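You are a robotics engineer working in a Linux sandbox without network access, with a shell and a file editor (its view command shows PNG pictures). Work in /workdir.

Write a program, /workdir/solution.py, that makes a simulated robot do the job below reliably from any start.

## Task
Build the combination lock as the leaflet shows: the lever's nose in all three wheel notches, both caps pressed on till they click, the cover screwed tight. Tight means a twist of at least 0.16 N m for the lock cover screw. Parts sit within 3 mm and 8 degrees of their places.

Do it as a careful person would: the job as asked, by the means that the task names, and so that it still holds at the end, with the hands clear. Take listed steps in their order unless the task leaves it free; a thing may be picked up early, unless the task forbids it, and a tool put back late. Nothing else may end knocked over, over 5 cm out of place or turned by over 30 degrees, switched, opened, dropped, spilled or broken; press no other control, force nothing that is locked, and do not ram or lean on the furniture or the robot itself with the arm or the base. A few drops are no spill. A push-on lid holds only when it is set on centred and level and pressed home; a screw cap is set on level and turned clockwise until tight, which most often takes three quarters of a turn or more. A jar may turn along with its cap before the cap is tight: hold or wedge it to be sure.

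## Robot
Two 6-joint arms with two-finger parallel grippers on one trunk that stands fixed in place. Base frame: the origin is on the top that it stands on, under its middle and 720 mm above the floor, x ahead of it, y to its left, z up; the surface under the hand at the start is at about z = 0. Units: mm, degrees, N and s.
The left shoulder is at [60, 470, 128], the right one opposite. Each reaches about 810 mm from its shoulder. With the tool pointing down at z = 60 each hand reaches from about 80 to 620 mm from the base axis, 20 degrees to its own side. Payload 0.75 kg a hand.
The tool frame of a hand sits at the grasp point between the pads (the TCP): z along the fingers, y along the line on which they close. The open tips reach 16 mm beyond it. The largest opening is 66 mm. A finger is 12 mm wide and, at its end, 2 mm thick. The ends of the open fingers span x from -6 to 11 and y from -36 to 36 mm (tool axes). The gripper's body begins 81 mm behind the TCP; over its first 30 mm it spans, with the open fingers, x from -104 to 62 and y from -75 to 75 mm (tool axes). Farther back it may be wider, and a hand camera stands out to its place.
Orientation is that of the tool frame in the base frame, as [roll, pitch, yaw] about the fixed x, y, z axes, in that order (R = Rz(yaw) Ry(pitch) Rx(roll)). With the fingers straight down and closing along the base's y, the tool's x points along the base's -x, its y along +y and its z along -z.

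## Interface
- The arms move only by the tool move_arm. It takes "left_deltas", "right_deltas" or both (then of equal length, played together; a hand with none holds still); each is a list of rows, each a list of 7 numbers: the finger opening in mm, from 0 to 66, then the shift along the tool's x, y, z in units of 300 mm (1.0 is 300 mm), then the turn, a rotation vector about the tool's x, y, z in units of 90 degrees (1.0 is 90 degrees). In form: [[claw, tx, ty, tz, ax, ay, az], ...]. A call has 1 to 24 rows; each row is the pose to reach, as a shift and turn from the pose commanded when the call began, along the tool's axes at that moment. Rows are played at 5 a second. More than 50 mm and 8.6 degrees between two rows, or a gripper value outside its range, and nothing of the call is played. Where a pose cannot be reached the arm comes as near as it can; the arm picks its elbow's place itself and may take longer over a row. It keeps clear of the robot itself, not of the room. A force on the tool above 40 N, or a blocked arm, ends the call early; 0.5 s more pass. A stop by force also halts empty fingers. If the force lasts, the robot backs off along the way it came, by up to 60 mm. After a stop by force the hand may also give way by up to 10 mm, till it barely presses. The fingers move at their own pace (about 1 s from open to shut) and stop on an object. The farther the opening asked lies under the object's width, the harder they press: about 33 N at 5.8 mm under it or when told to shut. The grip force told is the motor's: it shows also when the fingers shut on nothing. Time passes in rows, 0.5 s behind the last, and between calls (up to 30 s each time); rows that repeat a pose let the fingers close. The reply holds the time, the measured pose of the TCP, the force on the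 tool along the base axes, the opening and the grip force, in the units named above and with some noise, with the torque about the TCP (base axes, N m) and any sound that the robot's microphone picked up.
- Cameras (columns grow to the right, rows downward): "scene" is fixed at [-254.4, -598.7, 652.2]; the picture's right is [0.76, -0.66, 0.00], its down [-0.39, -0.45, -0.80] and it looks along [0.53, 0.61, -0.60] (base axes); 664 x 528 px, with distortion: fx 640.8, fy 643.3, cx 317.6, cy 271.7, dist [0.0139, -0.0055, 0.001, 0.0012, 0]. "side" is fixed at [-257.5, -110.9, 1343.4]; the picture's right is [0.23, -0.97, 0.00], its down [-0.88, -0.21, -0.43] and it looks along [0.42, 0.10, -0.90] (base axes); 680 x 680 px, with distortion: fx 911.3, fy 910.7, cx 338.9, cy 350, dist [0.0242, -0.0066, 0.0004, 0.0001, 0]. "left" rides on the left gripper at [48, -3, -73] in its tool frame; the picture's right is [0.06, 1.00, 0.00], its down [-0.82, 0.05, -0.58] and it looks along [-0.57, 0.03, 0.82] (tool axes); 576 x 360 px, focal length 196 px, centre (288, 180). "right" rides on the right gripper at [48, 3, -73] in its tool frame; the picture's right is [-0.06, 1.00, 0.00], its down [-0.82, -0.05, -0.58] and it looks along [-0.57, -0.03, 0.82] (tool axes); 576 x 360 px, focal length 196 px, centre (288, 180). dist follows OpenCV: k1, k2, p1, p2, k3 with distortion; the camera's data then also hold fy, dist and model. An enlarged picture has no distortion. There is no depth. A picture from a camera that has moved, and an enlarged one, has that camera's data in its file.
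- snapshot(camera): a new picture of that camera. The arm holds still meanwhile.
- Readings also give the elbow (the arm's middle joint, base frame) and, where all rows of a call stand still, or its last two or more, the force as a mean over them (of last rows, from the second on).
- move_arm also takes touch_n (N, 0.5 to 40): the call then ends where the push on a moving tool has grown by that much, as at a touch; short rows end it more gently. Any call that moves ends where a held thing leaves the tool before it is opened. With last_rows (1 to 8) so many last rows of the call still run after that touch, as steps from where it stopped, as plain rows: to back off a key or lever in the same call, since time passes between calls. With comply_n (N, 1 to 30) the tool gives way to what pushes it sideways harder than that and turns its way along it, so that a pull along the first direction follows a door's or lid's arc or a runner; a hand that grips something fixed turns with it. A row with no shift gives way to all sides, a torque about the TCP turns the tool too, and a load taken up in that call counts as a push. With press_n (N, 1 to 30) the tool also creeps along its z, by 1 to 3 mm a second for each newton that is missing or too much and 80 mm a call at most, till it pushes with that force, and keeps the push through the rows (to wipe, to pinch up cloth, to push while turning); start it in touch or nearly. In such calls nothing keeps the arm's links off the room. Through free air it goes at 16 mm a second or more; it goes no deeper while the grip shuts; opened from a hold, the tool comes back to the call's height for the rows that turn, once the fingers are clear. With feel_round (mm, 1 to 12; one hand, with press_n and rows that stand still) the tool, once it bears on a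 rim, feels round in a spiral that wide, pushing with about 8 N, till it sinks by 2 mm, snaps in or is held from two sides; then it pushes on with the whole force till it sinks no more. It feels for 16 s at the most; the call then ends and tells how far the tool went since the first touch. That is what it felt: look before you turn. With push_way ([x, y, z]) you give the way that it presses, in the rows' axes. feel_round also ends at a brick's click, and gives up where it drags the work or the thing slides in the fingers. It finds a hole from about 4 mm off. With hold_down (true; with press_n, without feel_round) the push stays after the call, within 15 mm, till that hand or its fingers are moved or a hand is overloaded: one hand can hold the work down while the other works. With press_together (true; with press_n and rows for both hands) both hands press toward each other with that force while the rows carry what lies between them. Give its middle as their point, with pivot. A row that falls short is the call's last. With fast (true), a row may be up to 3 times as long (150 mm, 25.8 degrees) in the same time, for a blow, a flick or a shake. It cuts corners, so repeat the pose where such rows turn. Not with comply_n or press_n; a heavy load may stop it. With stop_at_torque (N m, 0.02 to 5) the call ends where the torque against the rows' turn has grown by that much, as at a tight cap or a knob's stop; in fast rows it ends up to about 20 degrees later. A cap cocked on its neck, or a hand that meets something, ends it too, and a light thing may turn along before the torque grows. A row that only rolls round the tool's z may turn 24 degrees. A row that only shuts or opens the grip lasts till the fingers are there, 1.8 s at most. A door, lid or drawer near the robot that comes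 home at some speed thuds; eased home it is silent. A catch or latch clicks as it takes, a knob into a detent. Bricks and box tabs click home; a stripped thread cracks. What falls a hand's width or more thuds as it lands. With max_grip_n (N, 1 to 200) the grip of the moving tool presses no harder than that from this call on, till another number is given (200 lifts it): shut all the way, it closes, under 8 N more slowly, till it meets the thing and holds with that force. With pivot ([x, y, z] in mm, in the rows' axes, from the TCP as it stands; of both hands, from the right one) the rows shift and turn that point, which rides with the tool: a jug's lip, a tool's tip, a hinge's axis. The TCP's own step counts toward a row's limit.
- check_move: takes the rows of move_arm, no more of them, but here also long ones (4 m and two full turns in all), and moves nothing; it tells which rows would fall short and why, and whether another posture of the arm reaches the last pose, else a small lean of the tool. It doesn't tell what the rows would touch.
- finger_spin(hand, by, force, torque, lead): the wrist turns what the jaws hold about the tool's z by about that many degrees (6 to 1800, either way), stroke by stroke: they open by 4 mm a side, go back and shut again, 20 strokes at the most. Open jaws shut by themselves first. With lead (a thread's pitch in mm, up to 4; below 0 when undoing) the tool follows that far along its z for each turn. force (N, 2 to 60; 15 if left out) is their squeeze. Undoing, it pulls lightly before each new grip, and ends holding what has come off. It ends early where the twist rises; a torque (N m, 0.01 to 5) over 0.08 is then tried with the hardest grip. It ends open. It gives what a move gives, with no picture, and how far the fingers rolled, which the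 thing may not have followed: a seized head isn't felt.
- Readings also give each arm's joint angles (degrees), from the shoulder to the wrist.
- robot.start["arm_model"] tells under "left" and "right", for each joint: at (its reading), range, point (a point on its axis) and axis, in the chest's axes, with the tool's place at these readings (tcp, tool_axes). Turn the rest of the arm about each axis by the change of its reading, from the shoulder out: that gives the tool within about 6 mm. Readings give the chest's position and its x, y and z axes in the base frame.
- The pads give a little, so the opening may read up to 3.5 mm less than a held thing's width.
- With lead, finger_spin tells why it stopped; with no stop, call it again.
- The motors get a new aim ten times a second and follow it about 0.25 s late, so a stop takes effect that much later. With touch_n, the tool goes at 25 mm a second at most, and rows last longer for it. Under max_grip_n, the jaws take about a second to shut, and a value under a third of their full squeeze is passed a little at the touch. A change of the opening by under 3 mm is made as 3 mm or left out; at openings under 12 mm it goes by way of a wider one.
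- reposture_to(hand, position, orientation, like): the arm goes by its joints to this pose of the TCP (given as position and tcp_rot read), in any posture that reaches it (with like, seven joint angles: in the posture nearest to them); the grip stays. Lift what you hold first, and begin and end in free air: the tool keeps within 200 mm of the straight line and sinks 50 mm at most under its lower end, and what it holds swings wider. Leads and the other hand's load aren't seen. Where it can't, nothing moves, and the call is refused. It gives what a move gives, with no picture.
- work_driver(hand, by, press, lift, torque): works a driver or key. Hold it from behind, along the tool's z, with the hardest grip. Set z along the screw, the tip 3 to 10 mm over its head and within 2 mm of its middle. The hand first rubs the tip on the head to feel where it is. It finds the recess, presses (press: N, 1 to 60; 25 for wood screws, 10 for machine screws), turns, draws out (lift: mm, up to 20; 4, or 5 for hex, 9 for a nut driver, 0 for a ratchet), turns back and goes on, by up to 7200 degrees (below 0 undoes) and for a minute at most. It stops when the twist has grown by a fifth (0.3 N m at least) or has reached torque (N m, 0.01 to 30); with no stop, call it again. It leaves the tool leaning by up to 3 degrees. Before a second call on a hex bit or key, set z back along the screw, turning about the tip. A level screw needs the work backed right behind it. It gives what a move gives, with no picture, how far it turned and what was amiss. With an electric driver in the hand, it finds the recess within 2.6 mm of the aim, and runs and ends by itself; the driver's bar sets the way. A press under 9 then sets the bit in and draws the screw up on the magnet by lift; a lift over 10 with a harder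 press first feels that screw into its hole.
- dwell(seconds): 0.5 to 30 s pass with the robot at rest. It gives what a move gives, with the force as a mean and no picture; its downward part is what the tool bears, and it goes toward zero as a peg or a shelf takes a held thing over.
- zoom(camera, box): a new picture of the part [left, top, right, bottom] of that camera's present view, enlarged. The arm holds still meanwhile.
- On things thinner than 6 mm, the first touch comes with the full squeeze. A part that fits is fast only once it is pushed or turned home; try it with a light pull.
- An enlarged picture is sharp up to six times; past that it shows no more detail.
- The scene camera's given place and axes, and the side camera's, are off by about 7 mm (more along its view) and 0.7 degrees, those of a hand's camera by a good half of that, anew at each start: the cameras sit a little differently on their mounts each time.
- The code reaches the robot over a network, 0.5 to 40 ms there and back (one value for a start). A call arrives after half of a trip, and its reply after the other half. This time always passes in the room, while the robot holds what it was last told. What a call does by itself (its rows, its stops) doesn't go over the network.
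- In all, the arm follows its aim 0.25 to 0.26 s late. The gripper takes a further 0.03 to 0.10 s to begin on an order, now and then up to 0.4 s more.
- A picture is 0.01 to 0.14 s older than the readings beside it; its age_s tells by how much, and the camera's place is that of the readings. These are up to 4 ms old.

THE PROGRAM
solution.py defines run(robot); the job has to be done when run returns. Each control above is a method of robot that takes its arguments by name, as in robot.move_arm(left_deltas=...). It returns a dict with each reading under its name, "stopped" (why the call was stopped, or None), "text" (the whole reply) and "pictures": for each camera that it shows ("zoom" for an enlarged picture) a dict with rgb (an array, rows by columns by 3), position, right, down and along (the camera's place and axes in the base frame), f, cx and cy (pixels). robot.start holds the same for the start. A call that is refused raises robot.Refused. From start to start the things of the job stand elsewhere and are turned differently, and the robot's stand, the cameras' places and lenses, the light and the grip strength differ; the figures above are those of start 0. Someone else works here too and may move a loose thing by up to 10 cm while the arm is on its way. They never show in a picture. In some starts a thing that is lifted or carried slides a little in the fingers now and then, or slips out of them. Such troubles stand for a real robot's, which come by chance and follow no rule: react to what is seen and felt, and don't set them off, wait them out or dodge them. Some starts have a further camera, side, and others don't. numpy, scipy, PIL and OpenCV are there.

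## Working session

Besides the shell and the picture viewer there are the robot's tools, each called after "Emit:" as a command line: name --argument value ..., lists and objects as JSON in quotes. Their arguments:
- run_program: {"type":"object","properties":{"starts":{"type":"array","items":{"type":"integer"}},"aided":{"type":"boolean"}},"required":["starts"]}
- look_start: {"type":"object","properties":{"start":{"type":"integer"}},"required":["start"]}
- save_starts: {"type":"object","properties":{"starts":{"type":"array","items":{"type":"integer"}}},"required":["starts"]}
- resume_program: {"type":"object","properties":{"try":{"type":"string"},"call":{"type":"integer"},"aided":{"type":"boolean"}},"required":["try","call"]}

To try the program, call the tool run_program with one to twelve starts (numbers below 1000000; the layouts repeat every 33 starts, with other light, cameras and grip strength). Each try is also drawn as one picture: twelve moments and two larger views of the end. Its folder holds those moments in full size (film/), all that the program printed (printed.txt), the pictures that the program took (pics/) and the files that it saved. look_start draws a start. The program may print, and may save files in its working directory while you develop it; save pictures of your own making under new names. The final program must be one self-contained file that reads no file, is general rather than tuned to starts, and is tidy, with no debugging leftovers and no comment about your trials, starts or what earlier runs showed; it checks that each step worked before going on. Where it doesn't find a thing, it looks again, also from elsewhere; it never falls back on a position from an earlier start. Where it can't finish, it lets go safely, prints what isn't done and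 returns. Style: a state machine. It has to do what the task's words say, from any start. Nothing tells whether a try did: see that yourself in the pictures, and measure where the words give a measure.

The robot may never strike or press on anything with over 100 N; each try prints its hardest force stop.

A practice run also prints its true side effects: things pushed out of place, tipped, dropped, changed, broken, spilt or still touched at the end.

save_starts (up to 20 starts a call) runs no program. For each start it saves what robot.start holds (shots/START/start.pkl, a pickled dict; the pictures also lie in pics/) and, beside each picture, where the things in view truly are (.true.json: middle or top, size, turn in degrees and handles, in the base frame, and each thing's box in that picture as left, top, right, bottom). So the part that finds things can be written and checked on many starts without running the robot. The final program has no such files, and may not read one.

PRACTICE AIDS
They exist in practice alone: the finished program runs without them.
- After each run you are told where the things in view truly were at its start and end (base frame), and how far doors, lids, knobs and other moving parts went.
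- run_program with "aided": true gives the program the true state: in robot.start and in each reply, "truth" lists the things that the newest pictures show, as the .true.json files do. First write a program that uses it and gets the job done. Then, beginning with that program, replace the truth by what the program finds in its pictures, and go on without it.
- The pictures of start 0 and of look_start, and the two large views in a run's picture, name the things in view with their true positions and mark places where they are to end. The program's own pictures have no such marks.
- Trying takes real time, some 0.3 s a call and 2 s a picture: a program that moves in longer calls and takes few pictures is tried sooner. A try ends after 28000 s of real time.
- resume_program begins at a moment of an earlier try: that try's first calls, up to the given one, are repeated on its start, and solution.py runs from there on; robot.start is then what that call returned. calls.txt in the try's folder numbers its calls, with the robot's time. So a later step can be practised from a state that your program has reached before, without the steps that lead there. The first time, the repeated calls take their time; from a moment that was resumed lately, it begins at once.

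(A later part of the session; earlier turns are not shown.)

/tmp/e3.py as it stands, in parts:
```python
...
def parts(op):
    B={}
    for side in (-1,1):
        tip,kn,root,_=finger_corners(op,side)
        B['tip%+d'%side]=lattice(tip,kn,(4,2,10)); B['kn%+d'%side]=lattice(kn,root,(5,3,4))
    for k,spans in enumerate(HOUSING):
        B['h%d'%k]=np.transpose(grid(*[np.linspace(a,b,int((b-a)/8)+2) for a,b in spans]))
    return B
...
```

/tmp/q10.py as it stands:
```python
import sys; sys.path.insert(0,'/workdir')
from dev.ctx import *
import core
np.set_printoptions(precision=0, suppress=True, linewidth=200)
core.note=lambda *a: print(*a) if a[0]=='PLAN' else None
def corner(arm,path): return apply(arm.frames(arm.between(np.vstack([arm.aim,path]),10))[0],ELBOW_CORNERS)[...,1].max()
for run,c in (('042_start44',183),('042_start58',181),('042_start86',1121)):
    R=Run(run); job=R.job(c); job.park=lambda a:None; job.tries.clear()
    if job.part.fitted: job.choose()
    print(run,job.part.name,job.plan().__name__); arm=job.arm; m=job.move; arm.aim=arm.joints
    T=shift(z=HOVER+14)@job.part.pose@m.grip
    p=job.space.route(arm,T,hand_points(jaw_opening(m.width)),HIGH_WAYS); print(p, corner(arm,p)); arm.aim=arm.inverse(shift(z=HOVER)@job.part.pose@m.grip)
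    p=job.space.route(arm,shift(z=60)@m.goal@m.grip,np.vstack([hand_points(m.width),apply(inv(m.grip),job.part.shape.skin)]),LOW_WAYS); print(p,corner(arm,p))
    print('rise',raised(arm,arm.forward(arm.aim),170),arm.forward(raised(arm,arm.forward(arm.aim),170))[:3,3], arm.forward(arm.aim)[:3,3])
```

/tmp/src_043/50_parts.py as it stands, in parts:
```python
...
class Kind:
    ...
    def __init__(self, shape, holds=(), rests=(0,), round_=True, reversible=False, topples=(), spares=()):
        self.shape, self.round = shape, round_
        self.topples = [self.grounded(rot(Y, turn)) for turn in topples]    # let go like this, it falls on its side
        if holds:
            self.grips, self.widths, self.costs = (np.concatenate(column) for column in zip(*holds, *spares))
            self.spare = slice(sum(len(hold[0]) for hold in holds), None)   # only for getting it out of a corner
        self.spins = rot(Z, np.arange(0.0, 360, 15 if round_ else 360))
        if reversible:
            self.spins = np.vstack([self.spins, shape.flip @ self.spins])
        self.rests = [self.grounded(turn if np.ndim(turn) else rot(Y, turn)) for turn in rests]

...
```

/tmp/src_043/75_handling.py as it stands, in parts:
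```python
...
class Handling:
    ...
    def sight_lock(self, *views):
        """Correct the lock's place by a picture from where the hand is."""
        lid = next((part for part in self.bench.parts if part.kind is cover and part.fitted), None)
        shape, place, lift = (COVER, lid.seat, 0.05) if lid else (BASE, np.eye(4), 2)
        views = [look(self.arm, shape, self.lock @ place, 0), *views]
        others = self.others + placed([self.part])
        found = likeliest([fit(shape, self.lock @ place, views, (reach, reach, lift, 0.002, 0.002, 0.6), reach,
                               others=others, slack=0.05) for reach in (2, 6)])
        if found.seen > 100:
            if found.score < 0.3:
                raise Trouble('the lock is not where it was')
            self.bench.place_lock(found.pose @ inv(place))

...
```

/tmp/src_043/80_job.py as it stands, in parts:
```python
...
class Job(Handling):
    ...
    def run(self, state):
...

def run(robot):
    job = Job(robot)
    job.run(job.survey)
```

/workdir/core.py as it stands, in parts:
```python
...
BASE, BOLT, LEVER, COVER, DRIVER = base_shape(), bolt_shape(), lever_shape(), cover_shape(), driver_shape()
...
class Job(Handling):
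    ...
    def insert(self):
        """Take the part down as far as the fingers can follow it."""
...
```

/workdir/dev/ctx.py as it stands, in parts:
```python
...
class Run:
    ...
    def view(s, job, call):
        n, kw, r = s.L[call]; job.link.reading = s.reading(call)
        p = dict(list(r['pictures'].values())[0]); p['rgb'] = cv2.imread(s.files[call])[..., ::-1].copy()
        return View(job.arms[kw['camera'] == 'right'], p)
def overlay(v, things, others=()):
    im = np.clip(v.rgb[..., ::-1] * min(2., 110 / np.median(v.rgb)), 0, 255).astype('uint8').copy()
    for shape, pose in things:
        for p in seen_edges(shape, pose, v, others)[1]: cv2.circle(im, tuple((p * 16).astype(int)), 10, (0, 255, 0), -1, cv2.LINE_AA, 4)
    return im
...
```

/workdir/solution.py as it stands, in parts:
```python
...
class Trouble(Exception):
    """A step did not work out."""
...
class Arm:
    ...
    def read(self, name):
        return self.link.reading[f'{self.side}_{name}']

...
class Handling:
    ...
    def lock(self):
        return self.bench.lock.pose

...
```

View /tmp/m.png

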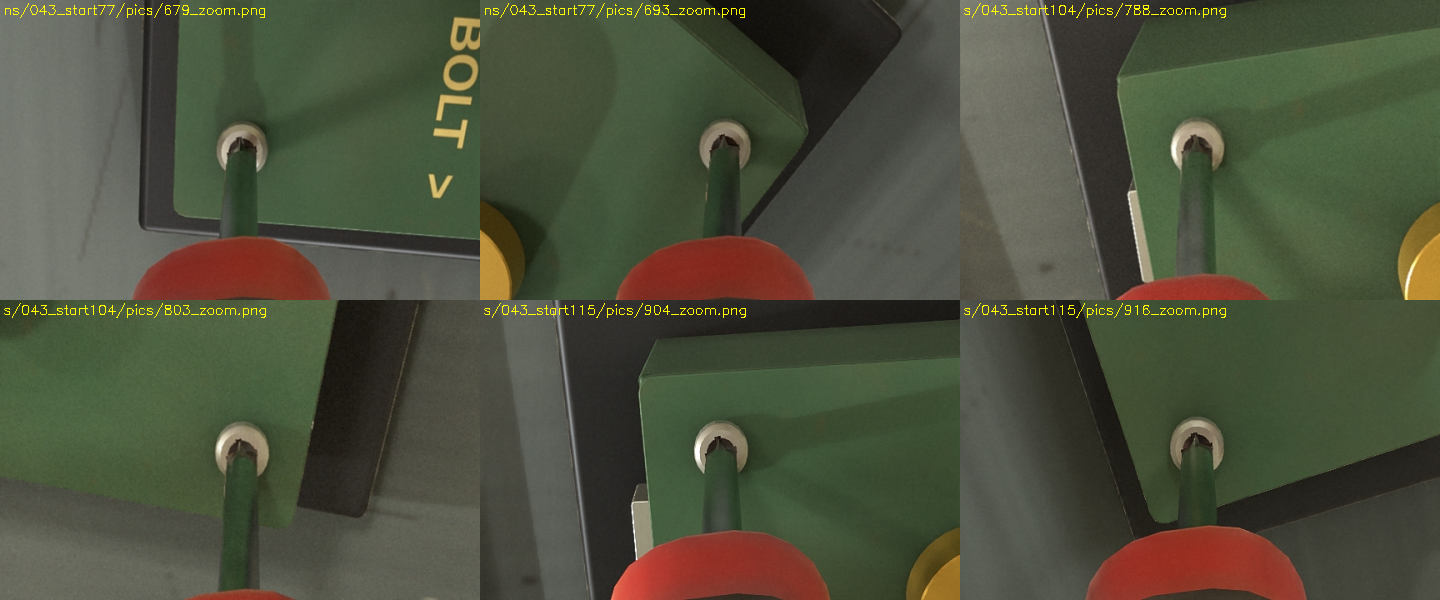

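```bash
cd /workdir; grep -h "fit [0-9]* COVER" runs/04[23]_*/notes.txt | awk '{for(i=1;i<=NF;i++) if($i=="score") print int($(i+1)*20)/20}' | sort -n | uniq -c | tr '\n' ' '; echo; grep -h "fit [0-9]* BASE" runs/04[23]_*/notes.txt | awk '{for(i=1;i<=NF;i++) if($i=="score") print int($(i+1)*20)/20}' | sort -n | uniq -c | tr '\n' ' '; echo; grep "PLAN screwdriver\|DOWN screwdriver\|driver in hand" runs/043_start115/notes.txt runs/042_start82/notes.txt runs/043_start67/notes.txt| cut -c1-200; cat > /tmp/q13.py <<'E'
import sys; sys.path.insert(0,'/workdir')
from dev.ctx import *
R=Run('043_start69'); job=R.job(531); lid=job.bench.parts[13]
ims=[overlay(R.view(job,i),[(COVER,lid.pose)]) for i in (522,523,530,531)]
cv2.imwrite('/tmp/m.png',np.vstack([np.hstack([cv2.resize(im,(720,450)) for im in ims[k:k+2]]) for k in (0,2)]))
E
./py -W ignore /tmp/q13.py
```

```text
      1 0.05       1 0.15       3 0.2      10 0.25       9 0.3      29 0.35      77 0.4      51 0.45      49 0.5      88 0.55      56 0.6      88 0.65      17 0.7       2 0.75 
      1 0.45       4 0.5      65 0.55     434 0.6     707 0.65     207 0.7       4 0.75 
runs/043_start115/notes.txt:[692] PLAN screwdriver left 14.4 [180.48 -27.44  10.02] tilts [3, 3] [ 42.  35.  79.  -2.  69. -43.] [ 82.  16. 110.   1.  57.  21.] pt [-146.5    0.     7.8]
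runs/043_start115/notes.txt:[799] PLAN screwdriver left 14.4 [180.48 -27.44  10.02] tilts [3, 3] [ 39.  30.  86.  -2.  66. -46.] [ 84.  11. 116.   2.  55.  23.] pt [-176.5    0.     7.8]
runs/043_start115/notes.txt:[811] DOWN screwdriver 0.59
runs/043_start115/notes.txt:[811] PLAN screwdriver right 11.4 final tilts [17, 44] [ 79.  36.  79.  14.  53. 131.] [ 53.   8.  93.  36.  46. 125.] pt [-105.17    0.    -20.3 ]
runs/043_start115/notes.txt:[821]   driver in hand [-2.7   0.77 -1.02  0.12 -0.27  0.03] 0.49
runs/043_start115/notes.txt:[835]   driver in hand [-0.94 -1.07  5.18  0.05  0.39  0.  ] 0.55
runs/043_start115/notes.txt:[847]   driver in hand [-0.39  0.25  0.25  0.12  0.16  0.  ] 0.57
runs/043_start115/notes.txt:[860]   driver in hand [ 0.66  0.24 -0.14  0.12 -0.15  0.  ] 0.61
runs/043_start115/notes.txt:[876] DOWN screwdriver 0.6
runs/043_start115/notes.txt:[876] PLAN screwdriver left 6.2 final tilts [17, 17] [78. 30. 89.  5. 77. 16.] [ 48.  50.  52. -10.  91. -37.] pt [-105.17    0.    -20.3 ]
runs/043_start115/notes.txt:[889] DOWN screwdriver 0.67
runs/042_start82/notes.txt:[688] PLAN screwdriver left 15.1 [180.48  47.44  10.02] tilts [17, 17] [ 48.  51.  52. -10.  91. -36.] [ 78.  32.  86.  15.  50. 130.] pt [-105.17    0.    -20.3 ]
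runs/042_start82/notes.txt:[704] DOWN screwdriver 0.62
runs/042_start82/notes.txt:[704] PLAN screwdriver right 11.1 final tilts [17, 44] [79. 33. 83.  6. 79. 18.] [ 53.   8.  94.  36.  46. 125.] pt [-105.17    0.    -20.3 ]
runs/042_start82/notes.txt:[812] PLAN screwdriver right 13.2 final tilts [14, 44] [71. 40. 69. 15. 73. 75.] [ 53.   8.  94.  36.  46. 125.] pt [-105.17    0.    -20.3 ]
runs/042_start82/notes.txt:[822]   driver in hand [-1.13 -1.62 -0.72 -0.87 -0.61 -0.25] 0.59
runs/042_start82/notes.txt:[836]   driver in hand [-0.16 -2.32  0.41 -0.44 -0.34  0.  ] 0.54
runs/042_start82/notes.txt:[853]   driver in hand [ 0.53 -5.34  0.59 -2.23 -0.33  0.01] 0.53
runs/042_start82/notes.txt:[869]   driver in hand [-3.9  -7.06  0.38 -3.12  1.63  0.05] 0.49
runs/042_start82/notes.txt:[883]   driver in hand [-0.26 -0.87  0.07 -0.38  0.09 -0.  ] 0.53
runs/042_start82/notes.txt:[901]   driver in hand [-3.48 -3.77  0.81 -1.48  1.43  0.05] 0.54
runs/042_start82/notes.txt:[919]   driver in hand [-0.97 -3.34  0.6  -1.31  0.42 -0.02] 0.53
runs/042_start82/notes.txt:[935]   driver in hand [ 4.66 -1.13  1.81 -0.35 -2.   -0.19] 0.57
runs/042_start82/notes.txt:[952] DOWN screwdriver 0.53
runs/042_start82/notes.txt:[952] PLAN screwdriver left 6.3 final tilts [14, 17] [68. 32. 85. 13. 71. 56.] [ 48.  51.  52. -10.  91. -36.] pt [-105.17    0.    -20.3 ]
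runs/042_start82/notes.txt:[965] DOWN screwdriver 0.58
runs/043_start67/notes.txt:[617] PLAN screwdriver right 14.3 [130.    60.96  10.02] tilts [3, 3] [ 40.  35.  79.   3.  64. 125.] [ 80.  20. 105.  -0.  59. -10.] pt [-146.5    0.     7.8]
runs/043_start67/notes.txt:[632] DOWN screwdriver 0.56
runs/043_start67/notes.txt:[632] PLAN screwdriver right 11.1 final tilts [17, 44] [82. 35. 81. -2. 81. -7.] [ 53.  10.  93.  36.  46. 125.] pt [-105.17    0.    -20.3 ]
runs/043_start67/notes.txt:[737] PLAN screwdriver right 15.0 final tilts [17, 44] [82. 36. 80. -2. 81. -7.] [ 53.  10.  93.  36.  46. 125.] pt [-105.17    0.    -20.3 ]
runs/043_start67/notes.txt:[747]   driver in hand [ 0.74  1.22  1.01  0.05 -0.8   0.02] 0.67
runs/043_start67/notes.txt:[761]   driver in hand [-5.66  0.24 -1.18  0.27  2.46  0.  ] 0.45
runs/043_start67/notes.txt:[776]   driver in hand [-0.74 -0.49  1.49 -0.13  0.17 -0.01] 0.49
runs/043_start67/notes.txt:[791]   driver in hand [ 2.43 -1.79 -0.39 -0.65 -0.8  -0.02] 0.55
runs/043_start67/notes.txt:[809] DOWN screwdriver 0.6
runs/043_start67/notes.txt:[809] PLAN screwdriver right 8.3 final tilts [17, 17] [82. 36. 80. -2. 81. -7.] [ 31.  28.  94.  19.  52. 106.] pt [-105.17    0.    -20.3 ]
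runs/043_start67/notes.txt:[822] DOWN screwdriver 0.66
```

View /tmp/m.png

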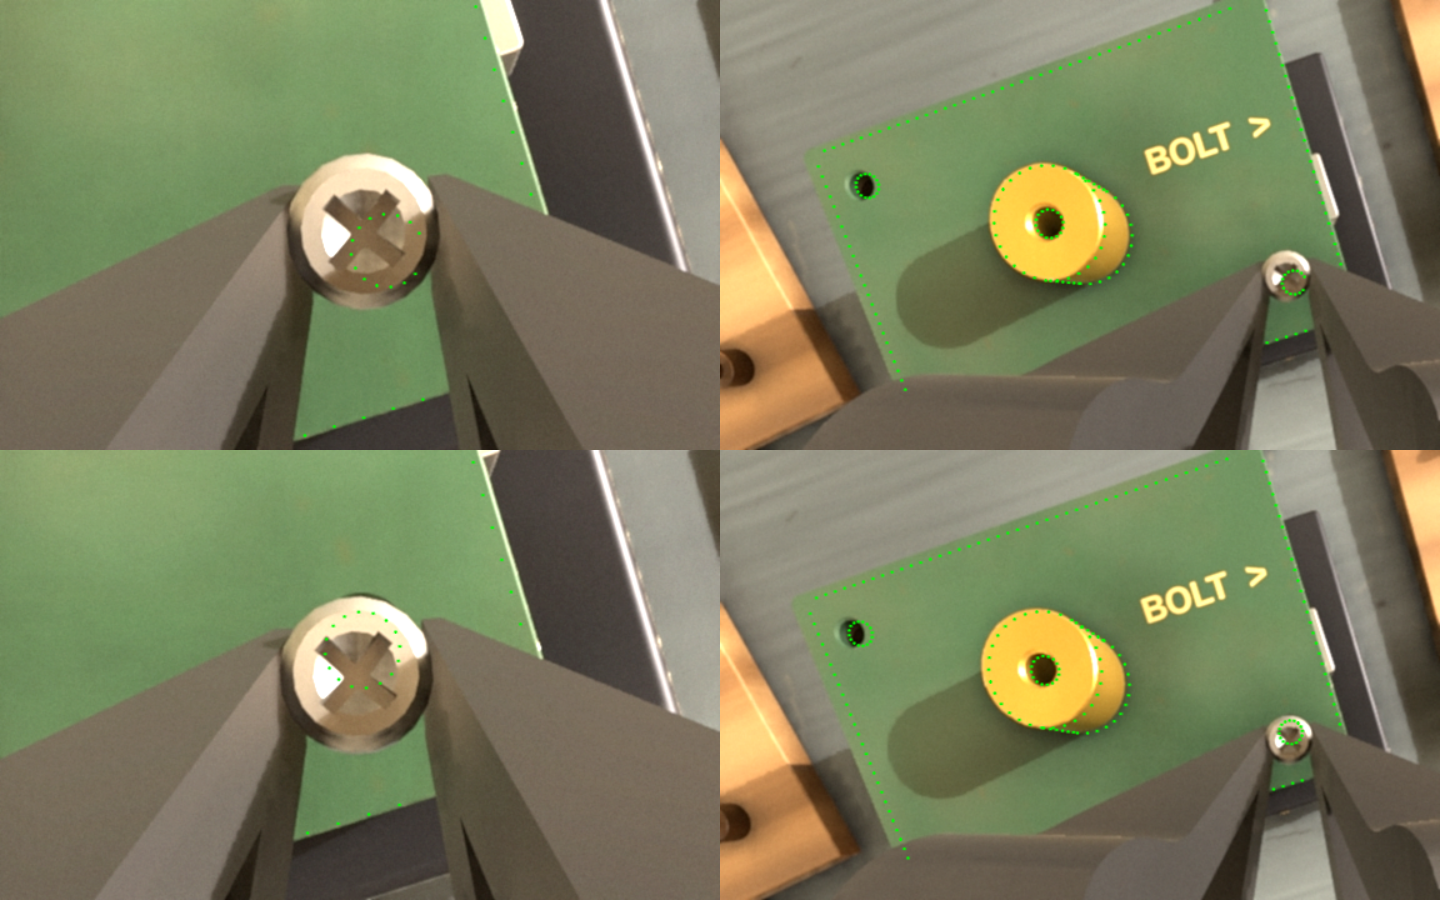

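```bash
cd /workdir; cat > /tmp/ed3.py <<'E'
import sys; sys.path.insert(0,'/workdir')
from dev.ed import sub
sub('src/75_handling.py',("            if found.score < 0.3:\n                raise Trouble('the lock is not where it was')","            if found.score < 0.2:\n                raise Trouble('the lock is not where it was')"))
sub('src/50_parts.py',("   # only for getting it out of a corner\n","   # only for getting it out of a corner\n            self.costs[self.spare] += 3\n"))
E
python3 /tmp/ed3.py; python3 build.py dev/log.py dev/h.py; ./py -W ignore /tmp/q10.py | grep PLAN; python3 build.py; python3 dev/lint.py; rm -rf /tmp/src_044; cp -r src /tmp/src_044; grep -n "#dev\|note(\|pickle\|open(\|truth\|checkpoint" solution.py; grep -n "#" solution.py | sed 's/^\([0-9]*\):.*#/\1 #/' | grep -v "\-\-\-\-" | cut -c1-130
```

```text
2416 lines
PLAN copper wheel left 4.7 final tilts [20, 20] [ 59.  -6. 143.   7.  63.  13.] [ 69.  32.  78. -15.  84. -47.] pt [ 3.  0. 11.]
PLAN copper wheel left 4.6 final tilts [20, 20] [ 64.  -4. 141.   5.  63.  10.] [ 74.  30.  82. -14.  83. -42.] pt [ 3.  0. 11.]
PLAN screwdriver left 22.5 [180. -27.  10.] tilts [3, 3] [ 30.  15. 111.  -4.  54. -95.] [ 84.  12. 116.   1.  55.  23.] pt [-176.    0.    8.]
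2307 lines
unused ['_']
undocumented ['finger_shape', 'base_shape', 'run']
dev words []
110 # degrees per N mm; N at elbow, wrist and tool
141 # where the shoulder truly is
608 # z, x from, x to, inner face, outer face
742 # The lock's frame stands on the bench under the main post, its x axis towards the bolt's end.
797 # the next kit, some of it grey like the bench
806 # in the lock's frame: what the cover leaves bare
833 # let go like this, it falls on its side
836 # only for getting it out of a corner
883 # Colours as logarithms of red over green, blue over green and green, all relative to the bench top.
895 # its place in the lock's frame
896 # the height at which it first meets what it goes onto
897 # how far above the seat it may be let go
899 # spots where it may lie
942 # in tool axes: a slight lean puts the camera more nearly overhead
1010 # tool poses near which something went wrong
1175 # the farther an arm stretches, the less finely it moves
1194 # the part of the picture above the fingers
1507 # the colour of the bench top
1589 # a fitted screw or the bright end of the bolt would pass for it
1640 # the part's pose on the tool, as taken and as last seen
1641 # its place in the lock, turned the way it is held
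1643 # whether the fingers took it all the way down
1876 # whatever went wrong, the hands have to back out safely
1966 # a flat part may seem to lie a little below its floor
2097 # touches tip a screw in the fingers
2133 # the arm springs up as the lock takes the cover's weight
2157 # before its first turns it may have toppled
2161 # the fingers have slid off the head, as they do once it is seated
2261 # the fingers of the two hands must not meetgrep: warning: stray \ before -
grep: warning: stray \ before -
grep: warning: stray \ before -
```

```bash
cd /workdir; python3 - <<'E'
import sys; sys.path.insert(0,'/workdir')
from dev.ed import sub
sub('src/80_job.py',("def run(robot):\n",'def run(robot):\n    """Build the lock."""\n'))
E
python3 build.py; python3 dev/lint.py; rm -rf /tmp/src_044; cp -r src /tmp/src_044; cp solution.py /tmp/final_044.py; python3 -c "import ast;ast.parse(open('solution.py').read())"; head -3 runs/042_start44/calls.txt | cut -c1-200; sed -n 184,187p runs/042_start44/calls.txt | cut -c1-300
```

```text
2308 lines
unused ['_']
undocumented ['finger_shape', 'base_shape', 'run']
dev words []
1 1.1 s reposture_to
2 3.8 s move_arm
3 4.6 s reposture_to
184 331.8 s move_arm
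185 332.7 s move_arm
186 334.3 s move_arm
187 335.2 s move_arm
```

Emit:
run_program --starts '[990,994,996,997,999,1002,1003,1005,1007,1009,1013,1017]'

```text
start 990: the program ran to its end; ended at 1614 s after 786 calls; force stops 0; side effects: none; picture: runs/044_start990/film.png
truly, at the start (base frame, mm): brass lock wheel middle [409.0, 357.0, 21.0], turned -58.0 degrees; wheel spacer middle [490.0, 366.0, 20.0], turned -93.0 degrees; steel lock wheel middle [320.0, 271.0, 21.0], turned -153.0 degrees; wheel spacer middle [487.0, 308.0, 20.0], turned -93.0 degrees; copper lock wheel middle [324.0, 361.0, 21.0], turned -23.0 degrees; wheel spacer middle [484.0, 250.0, 20.0], turned -93.0 degrees; drive disc middle [405.0, 267.0, 21.0], turned -93.0 degrees; lock bolt middle [150.0, -320.0, 18.0], turned -67.0 degrees; lock lever middle [143.0, 115.0, 12.0], turned -61.0 degrees; relock spring middle [377.0, -324.0, 8.0], turned -1.0 degrees; relock plunger middle [394.0, -52.0, 11.0], turned 170.0 degrees; lock cover middle [437.0, 51.0, 39.0], turned 79.0 degrees; post cap middle [161.0, 56.0, 6.0], turned 44.0 degrees; lever cap middle [167.0, -217.0, 6.0], turned -114.0 degrees; lock cover screw middle [192.0, -88.0, 4.0], turned 26.0 degrees; lock cover screw middle [98.0, -219.0, 4.0], turned -57.0 degrees
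truly, at the end (base frame, mm): brass lock wheel middle [278.0, 72.0, 37.0], turned -91.0 degrees; wheel spacer middle [278.0, 72.0, 41.0], turned -149.0 degrees; steel lock wheel middle [278.0, 72.0, 45.0], turned -89.0 degrees; wheel spacer middle [278.0, 72.0, 50.0], turned -164.0 degrees; copper lock wheel middle [278.0, 73.0, 54.0], turned -90.0 degrees; wheel spacer middle [278.0, 72.0, 59.0], turned -76.0 degrees; drive disc middle [278.0, 72.0, 64.0], turned -144.0 degrees; lock bolt middle [278.0, 4.0, 47.0], turned -90.0 degrees; lock lever middle [278.0, 34.0, 46.0], turned -90.0 degrees; relock spring middle [309.0, 36.0, 37.0], turned -76.0 degrees; relock plunger middle [309.0, 36.0, 56.0], turned 79.0 degrees; lock cover middle [279.0, 51.0, 62.0], turned -90.0 degrees; post cap middle [278.0, 72.0, 74.0], turned 59.0 degrees; lever cap middle [278.0, 26.0, 64.0], turned 155.0 degrees; lock cover screw middle [247.0, -4.0, 81.0], turned -82.0 degrees; lock cover screw middle [310.0, 106.0, 81.0], turned -140.0 degrees
The lock is built.

start 994: the program ran to its end; ended at 1427 s after 756 calls; force stops 0; side effects: none; picture: runs/044_start994/film.png
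truly, at the start (base frame, mm): brass lock wheel middle [416.0, 324.0, 21.0], turned -56.0 degrees; wheel spacer middle [497.0, 335.0, 20.0], turned -91.0 degrees; steel lock wheel middle [330.0, 235.0, 21.0], turned -151.0 degrees; wheel spacer middle [495.0, 277.0, 20.0], turned -91.0 degrees; copper lock wheel middle [331.0, 325.0, 21.0], turned -21.0 degrees; wheel spacer middle [494.0, 219.0, 20.0], turned -91.0 degrees; drive disc middle [414.0, 234.0, 21.0], turned -91.0 degrees; lock bolt middle [245.0, -197.0, 28.0], turned -77.0 degrees; lock lever middle [166.0, -287.0, 12.0], turned -9.0 degrees; relock spring middle [415.0, -321.0, 8.0], turned 31.0 degrees; relock plunger middle [253.0, -70.0, 21.0], turned -170.0 degrees; lock cover middle [454.0, 56.0, 39.0], turned -100.0 degrees; post cap middle [483.0, -68.0, 6.0], turned -71.0 degrees; lever cap middle [215.0, -283.0, 6.0], turned 60.0 degrees; lock cover screw middle [187.0, 63.0, 4.0], turned 33.0 degrees; lock cover screw middle [199.0, -231.0, 14.0], turned 174.0 degrees
truly, at the end (base frame, mm): brass lock wheel middle [278.0, 72.0, 37.0], turned -90.0 degrees; wheel spacer middle [278.0, 72.0, 50.0], turned -166.0 degrees; steel lock wheel middle [278.0, 72.0, 45.0], turned -91.0 degrees; wheel spacer middle [278.0, 72.0, 41.0], turned -53.0 degrees; copper lock wheel middle [278.0, 72.0, 54.0], turned -89.0 degrees; wheel spacer middle [278.0, 72.0, 59.0], turned -47.0 degrees; drive disc middle [278.0, 72.0, 64.0], turned -137.0 degrees; lock bolt middle [278.0, 4.0, 47.0], turned -89.0 degrees; lock lever middle [278.0, 34.0, 46.0], turned -91.0 degrees; relock spring middle [309.0, 35.0, 37.0], turned -129.0 degrees; relock plunger middle [309.0, 35.0, 56.0], turned 107.0 degrees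; lock cover middle [278.0, 49.0, 62.0], turned -90.0 degrees; post cap middle [278.0, 72.0, 74.0], turned -57.0 degrees; lever cap middle [278.0, 26.0, 64.0], turned -31.0 degrees; lock cover screw middle [310.0, 106.0, 81.0], turned 20.0 degrees; lock cover screw middle [247.0, -4.0, 81.0], turned 152.0 degrees
The lock is built.

start 996: the program ran to its end; ended at 1273 s after 651 calls; force stops 0; side effects: none; picture: runs/044_start996/film.png
truly, at the start (base frame, mm): brass lock wheel middle [357.0, 372.0, 21.0], turned -69.0 degrees; wheel spacer middle [438.0, 364.0, 20.0], turned -104.0 degrees; steel lock wheel middle [253.0, 306.0, 21.0], turned -164.0 degrees; wheel spacer middle [423.0, 308.0, 20.0], turned -104.0 degrees; copper lock wheel middle [275.0, 393.0, 21.0], turned -34.0 degrees; wheel spacer middle [409.0, 252.0, 20.0], turned -104.0 degrees; drive disc middle [335.0, 284.0, 21.0], turned -104.0 degrees; lock bolt middle [116.0, 86.0, 18.0], turned 49.0 degrees; lock lever middle [122.0, -135.0, 12.0], turned 53.0 degrees; relock spring middle [235.0, -220.0, 18.0], turned 102.0 degrees; relock plunger middle [337.0, -288.0, 11.0], turned 145.0 degrees; lock cover middle [441.0, 125.0, 39.0], turned -86.0 degrees; post cap middle [521.0, -297.0, 6.0], turned 49.0 degrees; lever cap middle [121.0, 16.0, 6.0], turned -44.0 degrees; lock cover screw middle [288.0, -111.0, 14.0], turned 57.0 degrees; lock cover screw middle [496.0, 11.0, 4.0], turned -64.0 degrees
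truly, at the end (base frame, mm): brass lock wheel middle [278.0, 72.0, 37.0], turned -90.0 degrees; wheel spacer middle [278.0, 72.0, 59.0], turned -150.0 degrees; steel lock wheel middle [278.0, 72.0, 45.0], turned -90.0 degrees; wheel spacer middle [278.0, 72.0, 41.0], turned -150.0 degrees; copper lock wheel middle [278.0, 72.0, 54.0], turned -90.0 degrees; wheel spacer middle [278.0, 72.0, 50.0], turned -133.0 degrees; drive disc middle [278.0, 72.0, 64.0], turned -150.0 degrees; lock bolt middle [278.0, 5.0, 47.0], turned -91.0 degrees; lock lever middle [279.0, 35.0, 46.0], turned -90.0 degrees; relock spring middle [308.0, 35.0, 37.0], turned 12.0 degrees; relock plunger middle [308.0, 36.0, 56.0], turned -79.0 degrees; lock cover middle [278.0, 49.0, 62.0], turned -90.0 degrees; post cap middle [278.0, 72.0, 74.0], turned -131.0 degrees; lever cap middle [278.0, 27.0, 64.0], turned -59.0 degrees; lock cover screw middle [247.0, -4.0, 81.0], turned 129.0 degrees; lock cover screw middle [310.0, 106.0, 81.0], turned 164.0 degrees
The lock is built.

start 997: the program ran to its end; ended at 34 s after 35 calls; force stops 0; side effects: none; picture: runs/044_start997/film.png
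truly, at the start (base frame, mm): brass lock wheel middle [301.0, 447.0, 21.0], turned -48.0 degrees; wheel spacer middle [379.0, 469.0, 20.0], turned -83.0 degrees; steel lock wheel middle [228.0, 346.0, 21.0], turned -143.0 degrees; wheel spacer middle [386.0, 412.0, 20.0], turned -83.0 degrees; copper lock wheel middle [217.0, 436.0, 21.0], turned -13.0 degrees; wheel spacer middle [394.0, 354.0, 20.0], turned -83.0 degrees; drive disc middle [313.0, 357.0, 21.0], turned -83.0 degrees; lock bolt middle [89.0, -35.0, 18.0], turned -87.0 degrees; lock lever middle [82.0, 82.0, 12.0], turned -29.0 degrees; relock spring middle [120.0, 195.0, 8.0], turned 145.0 degrees; relock plunger middle [154.0, 33.0, 11.0], turned 83.0 degrees; lock cover middle [432.0, 196.0, 39.0], turned 105.0 degrees; post cap middle [341.0, -50.0, 16.0], turned 62.0 degrees; lever cap middle [219.0, -215.0, 6.0], turned -70.0 degrees; lock cover screw middle [141.0, -236.0, 4.0], turned -62.0 degrees; lock cover screw middle [92.0, 139.0, 4.0], turned 47.0 degrees
truly, at the end (base frame, mm): brass lock wheel middle [301.0, 447.0, 21.0], turned -48.0 degrees; wheel spacer middle [379.0, 469.0, 20.0], turned -83.0 degrees; steel lock wheel middle [228.0, 346.0, 21.0], turned -143.0 degrees; wheel spacer middle [386.0, 412.0, 20.0], turned -83.0 degrees; copper lock wheel middle [217.0, 436.0, 21.0], turned -13.0 degrees; wheel spacer middle [394.0, 354.0, 20.0], turned -83.0 degrees; drive disc middle [313.0, 357.0, 21.0], turned -83.0 degrees; lock bolt middle [89.0, -35.0, 18.0], turned -87.0 degrees; lock lever middle [82.0, 82.0, 12.0], turned -29.0 degrees; relock spring middle [120.0, 195.0, 8.0], turned 145.0 degrees; relock plunger middle [154.0, 33.0, 11.0], turned 83.0 degrees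; lock cover middle [432.0, 196.0, 39.0], turned 105.0 degrees; post cap middle [341.0, -50.0, 16.0], turned 62.0 degrees; lever cap middle [219.0, -215.0, 6.0], turned -70.0 degrees; lock cover screw middle [141.0, -236.0, 4.0], turned -62.0 degrees; lock cover screw middle [92.0, 139.0, 4.0], turned 47.0 degrees
  r = _umath_linalg.det(a, signature=signature)
Not done: fit the brass wheel, fit the spacer 1, fit the steel wheel, fit the spacer 2, fit the copper wheel, fit the spacer 3, fit the drive disc, fit the post cap, fit the bolt, fit the lever, fit the lever cap, fit the spring, fit the plunger, fit the cover, fit the screw 1, fit the screw 2, tighten screw 1, tighten screw 2. The last trouble: SVD did not converge.

start 999: the program ran to its end; ended at 1488 s after 757 calls; force stops 0; side effects: none; picture: runs/044_start999/film.png
truly, at the start (base frame, mm): brass lock wheel middle [381.0, 347.0, 21.0], turned -62.0 degrees; wheel spacer middle [462.0, 349.0, 20.0], turned -97.0 degrees; steel lock wheel middle [285.0, 269.0, 21.0], turned -157.0 degrees; wheel spacer middle [454.0, 292.0, 20.0], turned -97.0 degrees; copper lock wheel middle [296.0, 358.0, 21.0], turned -27.0 degrees; wheel spacer middle [447.0, 234.0, 20.0], turned -97.0 degrees; drive disc middle [369.0, 257.0, 21.0], turned -97.0 degrees; lock bolt middle [223.0, -161.0, 28.0], turned 106.0 degrees; lock lever middle [203.0, -279.0, 9.0], turned 124.0 degrees; relock spring middle [328.0, -238.0, 18.0], turned 31.0 degrees; relock plunger middle [179.0, 9.0, 11.0], turned 142.0 degrees; lock cover middle [441.0, 79.0, 39.0], turned -131.0 degrees; post cap middle [136.0, -142.0, 6.0], turned 141.0 degrees; lever cap middle [369.0, -31.0, 6.0], turned -57.0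 degrees; lock cover screw middle [491.0, -121.0, 4.0], turned -122.0 degrees; lock cover screw middle [220.0, -340.0, 4.0], turned -7.0 degrees
truly, at the end (base frame, mm): brass lock wheel middle [278.0, 72.0, 37.0], turned -90.0 degrees; wheel spacer middle [278.0, 72.0, 59.0], turned -159.0 degrees; steel lock wheel middle [278.0, 73.0, 45.0], turned -90.0 degrees; wheel spacer middle [278.0, 72.0, 41.0], turned -115.0 degrees; copper lock wheel middle [278.0, 73.0, 54.0], turned -90.0 degrees; wheel spacer middle [278.0, 72.0, 50.0], turned -100.0 degrees; drive disc middle [278.0, 72.0, 64.0], turned -148.0 degrees; lock bolt middle [278.0, 5.0, 47.0], turned -92.0 degrees; lock lever middle [279.0, 35.0, 46.0], turned -90.0 degrees; relock spring middle [309.0, 36.0, 37.0], turned -29.0 degrees; relock plunger middle [309.0, 36.0, 56.0], turned -158.0 degrees; lock cover middle [278.0, 49.0, 62.0], turned -90.0 degrees; post cap middle [278.0, 72.0, 74.0], turned 65.0 degrees; lever cap middle [279.0, 27.0, 64.0], turned 108.0 degrees; lock cover screw middle [247.0, -4.0, 81.0], turned -84.0 degrees; lock cover screw middle [310.0, 106.0, 81.0], turned 126.0 degrees
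The lock is built.

start 1002: the program ran to its end; ended at 1212 s after 620 calls; force stops 0; side effects: none; picture: runs/044_start1002/film.png
truly, at the start (base frame, mm): brass lock wheel middle [319.0, 416.0, 21.0], turned -55.0 degrees; wheel spacer middle [399.0, 429.0, 20.0], turned -90.0 degrees; steel lock wheel middle [234.0, 326.0, 21.0], turned -150.0 degrees; wheel spacer middle [399.0, 371.0, 20.0], turned -90.0 degrees; copper lock wheel middle [234.0, 416.0, 21.0], turned -20.0 degrees; wheel spacer middle [399.0, 313.0, 20.0], turned -90.0 degrees; drive disc middle [319.0, 326.0, 21.0], turned -90.0 degrees; lock bolt middle [116.0, 62.0, 18.0], turned -22.0 degrees; lock lever middle [297.0, -127.0, 22.0], turned -167.0 degrees; relock spring middle [496.0, -194.0, 8.0], turned 124.0 degrees; relock plunger middle [346.0, -29.0, 21.0], turned 76.0 degrees; lock cover middle [444.0, 118.0, 39.0], turned -116.0 degrees; post cap middle [141.0, -69.0, 6.0], turned -156.0 degrees; lever cap middle [289.0, -92.0, 16.0], turned -23.0 degrees; lock cover screw middle [328.0, -247.0, 4.0], turned -56.0 degrees; lock cover screw middle [503.0, 12.0, 4.0], turned 31.0 degrees
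truly, at the end (base frame, mm): brass lock wheel middle [278.0, 122.0, 37.0], turned -90.0 degrees; wheel spacer middle [278.0, 122.0, 41.0], turned -165.0 degrees; steel lock wheel middle [278.0, 122.0, 45.0], turned -90.0 degrees; wheel spacer middle [278.0, 122.0, 50.0], turned -135.0 degrees; copper lock wheel middle [278.0, 122.0, 54.0], turned -90.0 degrees; wheel spacer middle [278.0, 122.0, 59.0], turned -119.0 degrees; drive disc middle [278.0, 122.0, 64.0], turned -114.0 degrees; lock bolt middle [278.0, 54.0, 47.0], turned -90.0 degrees; relock spring middle [309.0, 86.0, 37.0], turned -87.0 degrees; relock plunger middle [309.0, 85.0, 56.0], turned -15.0 degrees; lock cover middle [278.0, 100.0, 62.0], turned -89.0 degrees; post cap middle [278.0, 122.0, 74.0], turned 114.0 degrees; lever cap middle [278.0, 76.0, 64.0], turned -113.0 degrees; lock cover screw middle [247.0, 46.0, 81.0], turned -126.0 degrees; lock cover screw middle [310.0, 156.0, 81.0], turned -68.0 degrees; lamp hood middle [425.0, -395.0, 50.0], turned -90.0 degrees
The lock is built.

start 1003: the program ran to its end; ended at 1476 s after 785 calls; force stops 0; side effects: none; picture: runs/044_start1003/film.png
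truly, at the start (base frame, mm): brass lock wheel middle [233.0, 338.0, 21.0], turned -26.0 degrees; wheel spacer middle [298.0, 387.0, 20.0], turned -61.0 degrees; steel lock wheel middle [202.0, 218.0, 21.0], turned -121.0 degrees; wheel spacer middle [325.0, 336.0, 20.0], turned -61.0 degrees; copper lock wheel middle [159.0, 297.0, 21.0], turned 9.0 degrees; wheel spacer middle [353.0, 285.0, 20.0], turned -61.0 degrees; drive disc middle [277.0, 259.0, 21.0], turned -61.0 degrees; lock bolt middle [131.0, -233.0, 18.0], turned 120.0 degrees; lock lever middle [107.0, -14.0, 12.0], turned 15.0 degrees; relock spring middle [170.0, -1.0, 8.0], turned 68.0 degrees; relock plunger middle [367.0, -155.0, 21.0], turned 106.0 degrees; lock cover middle [455.0, 92.0, 39.0], turned 88.0 degrees; post cap middle [136.0, 62.0, 6.0], turned 92.0 degrees; lever cap middle [378.0, -40.0, 6.0], turned -28.0 degrees; lock cover screw middle [157.0, -149.0, 4.0], turned 58.0 degrees; lock cover screw middle [320.0, -163.0, 14.0], turned 68.0 degrees
truly, at the end (base frame, mm): brass lock wheel middle [278.0, 72.0, 37.0], turned -91.0 degrees; wheel spacer middle [278.0, 72.0, 59.0], turned -121.0 degrees; steel lock wheel middle [278.0, 72.0, 45.0], turned -91.0 degrees; wheel spacer middle [278.0, 72.0, 41.0], turned -117.0 degrees; copper lock wheel middle [278.0, 72.0, 54.0], turned -90.0 degrees; wheel spacer middle [278.0, 72.0, 50.0], turned -92.0 degrees; drive disc middle [278.0, 72.0, 64.0], turned -88.0 degrees; lock bolt middle [278.0, 5.0, 47.0], turned -90.0 degrees; lock lever middle [278.0, 35.0, 46.0], turned -89.0 degrees; relock spring middle [309.0, 37.0, 37.0], turned 91.0 degrees; relock plunger middle [309.0, 36.0, 56.0], turned -84.0 degrees; lock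 cover middle [277.0, 50.0, 62.0], turned -90.0 degrees; post cap middle [278.0, 72.0, 74.0], turned 106.0 degrees; lever cap middle [278.0, 27.0, 64.0], turned 168.0 degrees; lock cover screw middle [310.0, 106.0, 81.0], turned -163.0 degrees; lock cover screw middle [247.0, -4.0, 81.0], turned -51.0 degrees
The lock is built.

start 1005: the program ran to its end; ended at 2923 s after 1566 calls; force stops 0; side effects: none; picture: runs/044_start1005/film.png
truly, at the start (base frame, mm): brass lock wheel middle [351.0, 334.0, 21.0], turned -51.0 degrees; wheel spacer middle [430.0, 353.0, 20.0], turned -86.0 degrees; steel lock wheel middle [273.0, 237.0, 21.0], turned -146.0 degrees; wheel spacer middle [434.0, 295.0, 20.0], turned -86.0 degrees; copper lock wheel middle [266.0, 327.0, 21.0], turned -16.0 degrees; wheel spacer middle [439.0, 237.0, 20.0], turned -86.0 degrees; drive disc middle [358.0, 244.0, 21.0], turned -86.0 degrees; lock bolt middle [91.0, 85.0, 18.0], turned 39.0 degrees; lock lever middle [476.0, -67.0, 12.0], turned 32.0 degrees; relock spring middle [374.0, -67.0, 8.0], turned 5.0 degrees; relock plunger middle [241.0, -138.0, 21.0], turned 75.0 degrees; lock cover middle [450.0, 50.0, 39.0], turned 76.0 degrees; post cap middle [139.0, -161.0, 6.0], turned 104.0 degrees; lever cap middle [249.0, -196.0, 16.0], turned 150.0 degrees; lock cover screw middle [338.0, -160.0, 14.0], turned -15.0 degrees; lock cover screw middle [104.0, -3.0, 4.0], turned 159.0 degrees
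truly, at the end (base frame, mm): brass lock wheel middle [278.0, 72.0, 37.0], turned -88.0 degrees; wheel spacer middle [278.0, 72.0, 41.0], turned -147.0 degrees; steel lock wheel middle [278.0, 72.0, 45.0], turned -91.0 degrees; wheel spacer middle [278.0, 72.0, 59.0], turned -90.0 degrees; copper lock wheel middle [278.0, 72.0, 54.0], turned -91.0 degrees; wheel spacer middle [278.0, 72.0, 50.0], turned -84.0 degrees; drive disc middle [278.0, 72.0, 64.0], turned -88.0 degrees; lock bolt middle [278.0, 5.0, 47.0], turned -88.0 degrees; lock lever middle [277.0, 35.0, 46.0], turned -90.0 degrees; relock spring middle [310.0, 36.0, 37.0], turned -13.0 degrees; relock plunger middle [309.0, 36.0, 56.0], turned -137.0 degrees; lock cover middle [278.0, 49.0, 62.0], turned -89.0 degrees; post cap middle [278.0, 72.0, 74.0], turned -47.0 degrees; lever cap middle [277.0, 27.0, 64.0], turned -120.0 degrees; lock cover screw middle [247.0, -4.0, 81.0], turned -51.0 degrees; lock cover screw middle [310.0, 106.0, 81.0], turned -29.0 degrees
The lock is built.

start 1007: the program ran to its end; ended at 1883 s after 929 calls; force stops 0; side effects: none; picture: runs/044_start1007/film.png
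truly, at the start (base frame, mm): brass lock wheel middle [264.0, 342.0, 21.0], turned -37.0 degrees; wheel spacer middle [336.0, 379.0, 20.0], turned -72.0 degrees; steel lock wheel middle [211.0, 230.0, 21.0], turned -132.0 degrees; wheel spacer middle [354.0, 324.0, 20.0], turned -72.0 degrees; copper lock wheel middle [183.0, 315.0, 21.0], turned -2.0 degrees; wheel spacer middle [372.0, 268.0, 20.0], turned -72.0 degrees; drive disc middle [292.0, 256.0, 21.0], turned -72.0 degrees; lock bolt middle [163.0, 114.0, 18.0], turned -10.0 degrees; lock lever middle [115.0, -194.0, 12.0], turned -112.0 degrees; relock spring middle [478.0, -41.0, 8.0], turned 94.0 degrees; relock plunger middle [131.0, -45.0, 11.0], turned -78.0 degrees; lock cover middle [418.0, 69.0, 39.0], turned -77.0 degrees; post cap middle [352.0, -139.0, 16.0], turned 95.0 degrees; lever cap middle [74.0, -109.0, 6.0], turned 117.0 degrees; lock cover screw middle [228.0, -284.0, 4.0], turned -31.0 degrees; lock cover screw middle [289.0, -116.0, 14.0], turned 151.0 degrees
truly, at the end (base frame, mm): brass lock wheel middle [278.0, 73.0, 37.0], turned -90.0 degrees; wheel spacer middle [278.0, 73.0, 50.0], turned -117.0 degrees; steel lock wheel middle [278.0, 73.0, 45.0], turned -90.0 degrees; wheel spacer middle [278.0, 73.0, 59.0], turned -105.0 degrees; wheel spacer middle [278.0, 72.0, 41.0], turned -119.0 degrees; drive disc middle [278.0, 72.0, 64.0], turned -102.0 degrees; lock bolt middle [277.0, 5.0, 47.0], turned -90.0 degrees; relock spring middle [309.0, 37.0, 37.0], turned -132.0 degrees; lock cover middle [277.0, 50.0, 62.0], turned -90.0 degrees; post cap middle [278.0, 72.0, 74.0], turned -27.0 degrees; lock cover screw middle [246.0, -4.0, 81.0], turned 24.0 degrees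; lock cover screw middle [310.0, 106.0, 81.0], turned -122.0 degrees; lamp hood middle [425.0, -445.0, 50.0], turned -90.0 degrees; green heat filter middle [295.0, -353.0, 37.0], turned -90.0 degrees; lamp mirror middle [295.0, -384.0, 37.0], turned -90.0 degrees; colour slide middle [295.0, -415.0, 37.0], turned -90.0 degrees
The lock is built.

start 1009: the program ran to its end; ended at 1380 s after 680 calls; force stops 0; side effects: none; picture: runs/044_start1009/film.png
truly, at the start (base frame, mm): brass lock wheel middle [288.0, 348.0, 21.0], turned -45.0 degrees; wheel spacer middle [365.0, 374.0, 20.0], turned -80.0 degrees; steel lock wheel middle [220.0, 245.0, 21.0], turned -140.0 degrees; wheel spacer middle [375.0, 317.0, 20.0], turned -80.0 degrees; copper lock wheel middle [204.0, 334.0, 21.0], turned -10.0 degrees; wheel spacer middle [384.0, 260.0, 20.0], turned -80.0 degrees; drive disc middle [303.0, 259.0, 21.0], turned -80.0 degrees; lock bolt middle [56.0, -218.0, 18.0], turned 50.0 degrees; lock lever middle [421.0, -298.0, 12.0], turned -36.0 degrees; relock spring middle [484.0, -89.0, 8.0], turned -157.0 degrees; relock plunger middle [176.0, -162.0, 7.0], turned 92.0 degrees; lock cover middle [435.0, 85.0, 39.0], turned -66.0 degrees; post cap middle [285.0, -111.0, 16.0], turned -58.0 degrees; lever cap middle [89.0, -23.0, 6.0], turned -70.0 degrees; lock cover screw middle [325.0, -63.0, 8.0], turned 81.0 degrees; lock cover screw middle [493.0, -255.0, 4.0], turned 59.0 degrees
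truly, at the end (base frame, mm): brass lock wheel middle [278.0, 72.0, 37.0], turned -90.0 degrees; wheel spacer middle [278.0, 72.0, 50.0], turned -126.0 degrees; steel lock wheel middle [278.0, 72.0, 45.0], turned -90.0 degrees; wheel spacer middle [277.0, 72.0, 59.0], turned -108.0 degrees; copper lock wheel middle [278.0, 72.0, 54.0], turned -90.0 degrees; wheel spacer middle [278.0, 72.0, 41.0], turned -122.0 degrees; drive disc middle [277.0, 72.0, 64.0], turned -95.0 degrees; lock bolt middle [277.0, 5.0, 47.0], turned -90.0 degrees; relock spring middle [309.0, 36.0, 37.0], turned -5.0 degrees; relock plunger middle [309.0, 36.0, 56.0], turned 56.0 degrees; lock cover middle [278.0, 51.0, 62.0], turned -90.0 degrees; post cap middle [278.0, 72.0, 74.0], turned 18.0 degrees; lever cap middle [277.0, 26.0, 64.0], turned -174.0 degrees; lock cover screw middle [247.0, -4.0, 81.0], turned -84.0 degrees; lock cover screw middle [310.0, 106.0, 81.0], turned -154.0 degrees; lamp hood middle [425.0, -445.0, 50.0], turned -90.0 degrees
The lock is built.

start 1013: the program ran to its end; ended at 1337 s after 672 calls; force stops 0; side effects: none; picture: runs/044_start1013/film.png
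truly, at the start (base frame, mm): brass lock wheel middle [330.0, 440.0, 21.0], turned -93.0 degrees; wheel spacer middle [401.0, 401.0, 20.0], turned -128.0 degrees; steel lock wheel middle [208.0, 421.0, 21.0], turned 172.0 degrees; wheel spacer middle [366.0, 355.0, 20.0], turned -128.0 degrees; copper lock wheel middle [263.0, 492.0, 21.0], turned -58.0 degrees; wheel spacer middle [330.0, 309.0, 20.0], turned -128.0 degrees; drive disc middle [275.0, 369.0, 21.0], turned -128.0 degrees; lock bolt middle [64.0, 146.0, 18.0], turned 86.0 degrees; lock lever middle [142.0, -216.0, 12.0], turned 47.0 degrees; relock spring middle [80.0, 63.0, 8.0], turned 6.0 degrees; relock plunger middle [68.0, 29.0, 11.0], turned -134.0 degrees; lock cover middle [353.0, 149.0, 39.0], turned -87.0 degrees; post cap middle [131.0, 3.0, 6.0], turned -102.0 degrees; lever cap middle [208.0, -141.0, 16.0], turned 154.0 degrees; lock cover screw middle [343.0, -59.0, 8.0], turned -31.0 degrees; lock cover screw middle [404.0, -201.0, 4.0], turned 32.0 degrees
truly, at the end (base frame, mm): brass lock wheel middle [228.0, 172.0, 37.0], turned -90.0 degrees; wheel spacer middle [228.0, 172.0, 41.0], turned 116.0 degrees; steel lock wheel middle [228.0, 173.0, 45.0], turned -90.0 degrees; wheel spacer middle [228.0, 172.0, 50.0], turned -141.0 degrees; copper lock wheel middle [228.0, 173.0, 54.0], turned -90.0 degrees; wheel spacer middle [228.0, 172.0, 59.0], turned -158.0 degrees; drive disc middle [228.0, 172.0, 64.0], turned -158.0 degrees; lock bolt middle [228.0, 105.0, 47.0], turned -90.0 degrees; lock lever middle [227.0, 135.0, 46.0], turned -90.0 degrees; relock spring middle [259.0, 136.0, 37.0], turned -54.0 degrees; relock plunger middle [259.0, 136.0, 56.0], turned -75.0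 degrees; lock cover middle [229.0, 151.0, 62.0], turned -90.0 degrees; post cap middle [228.0, 172.0, 74.0], turned -72.0 degrees; lever cap middle [227.0, 126.0, 64.0], turned 49.0 degrees; lock cover screw middle [197.0, 96.0, 81.0], turned -53.0 degrees; lock cover screw middle [260.0, 206.0, 81.0], turned -169.0 degrees
The lock is built.

start 1017: the program ran to its end; ended at 1270 s after 658 calls; force stops 0; side effects: none; picture: runs/044_start1017/film.png
truly, at the start (base frame, mm): brass lock wheel middle [265.0, 335.0, 21.0], turned -42.0 degrees; wheel spacer middle [340.0, 366.0, 20.0], turned -77.0 degrees; steel lock wheel middle [204.0, 228.0, 21.0], turned -137.0 degrees; wheel spacer middle [354.0, 310.0, 20.0], turned -77.0 degrees; copper lock wheel middle [182.0, 315.0, 21.0], turned -7.0 degrees; wheel spacer middle [367.0, 253.0, 20.0], turned -77.0 degrees; drive disc middle [286.0, 247.0, 21.0], turned -77.0 degrees; lock bolt middle [149.0, 28.0, 18.0], turned 8.0 degrees; lock lever middle [248.0, -180.0, 22.0], turned -25.0 degrees; relock spring middle [453.0, 244.0, 8.0], turned -107.0 degrees; relock plunger middle [111.0, -51.0, 11.0], turned 37.0 degrees; lock cover middle [441.0, 59.0, 39.0], turned 114.0 degrees; post cap middle [133.0, -180.0, 6.0], turned 124.0 degrees; lever cap middle [73.0, -102.0, 6.0], turned -42.0 degrees; lock cover screw middle [178.0, -60.0, 4.0], turned -37.0 degrees; lock cover screw middle [503.0, -252.0, 4.0], turned -26.0 degrees
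truly, at the end (base frame, mm): brass lock wheel middle [278.0, 72.0, 37.0], turned -90.0 degrees; wheel spacer middle [278.0, 72.0, 59.0], turned -120.0 degrees; steel lock wheel middle [278.0, 72.0, 45.0], turned -90.0 degrees; wheel spacer middle [278.0, 72.0, 50.0], turned -120.0 degrees; copper lock wheel middle [278.0, 72.0, 54.0], turned -89.0 degrees; wheel spacer middle [278.0, 72.0, 41.0], turned -120.0 degrees; drive disc middle [277.0, 72.0, 64.0], turned -105.0 degrees; lock bolt middle [278.0, 5.0, 47.0], turned -90.0 degrees; lock lever middle [278.0, 35.0, 46.0], turned -92.0 degrees; relock spring middle [308.0, 36.0, 37.0], turned -60.0 degrees; relock plunger middle [309.0, 36.0, 56.0], turned 38.0 degrees; lock cover middle [277.0, 50.0, 62.0], turned -89.0 degrees; post cap middle [277.0, 72.0, 74.0], turned -28.0 degrees; lever cap middle [278.0, 26.0, 64.0], turned -176.0 degrees; lock cover screw middle [309.0, 106.0, 81.0], turned 9.0 degrees; lock cover screw middle [247.0, -4.0, 81.0], turned -75.0 degrees
The lock is built.
```

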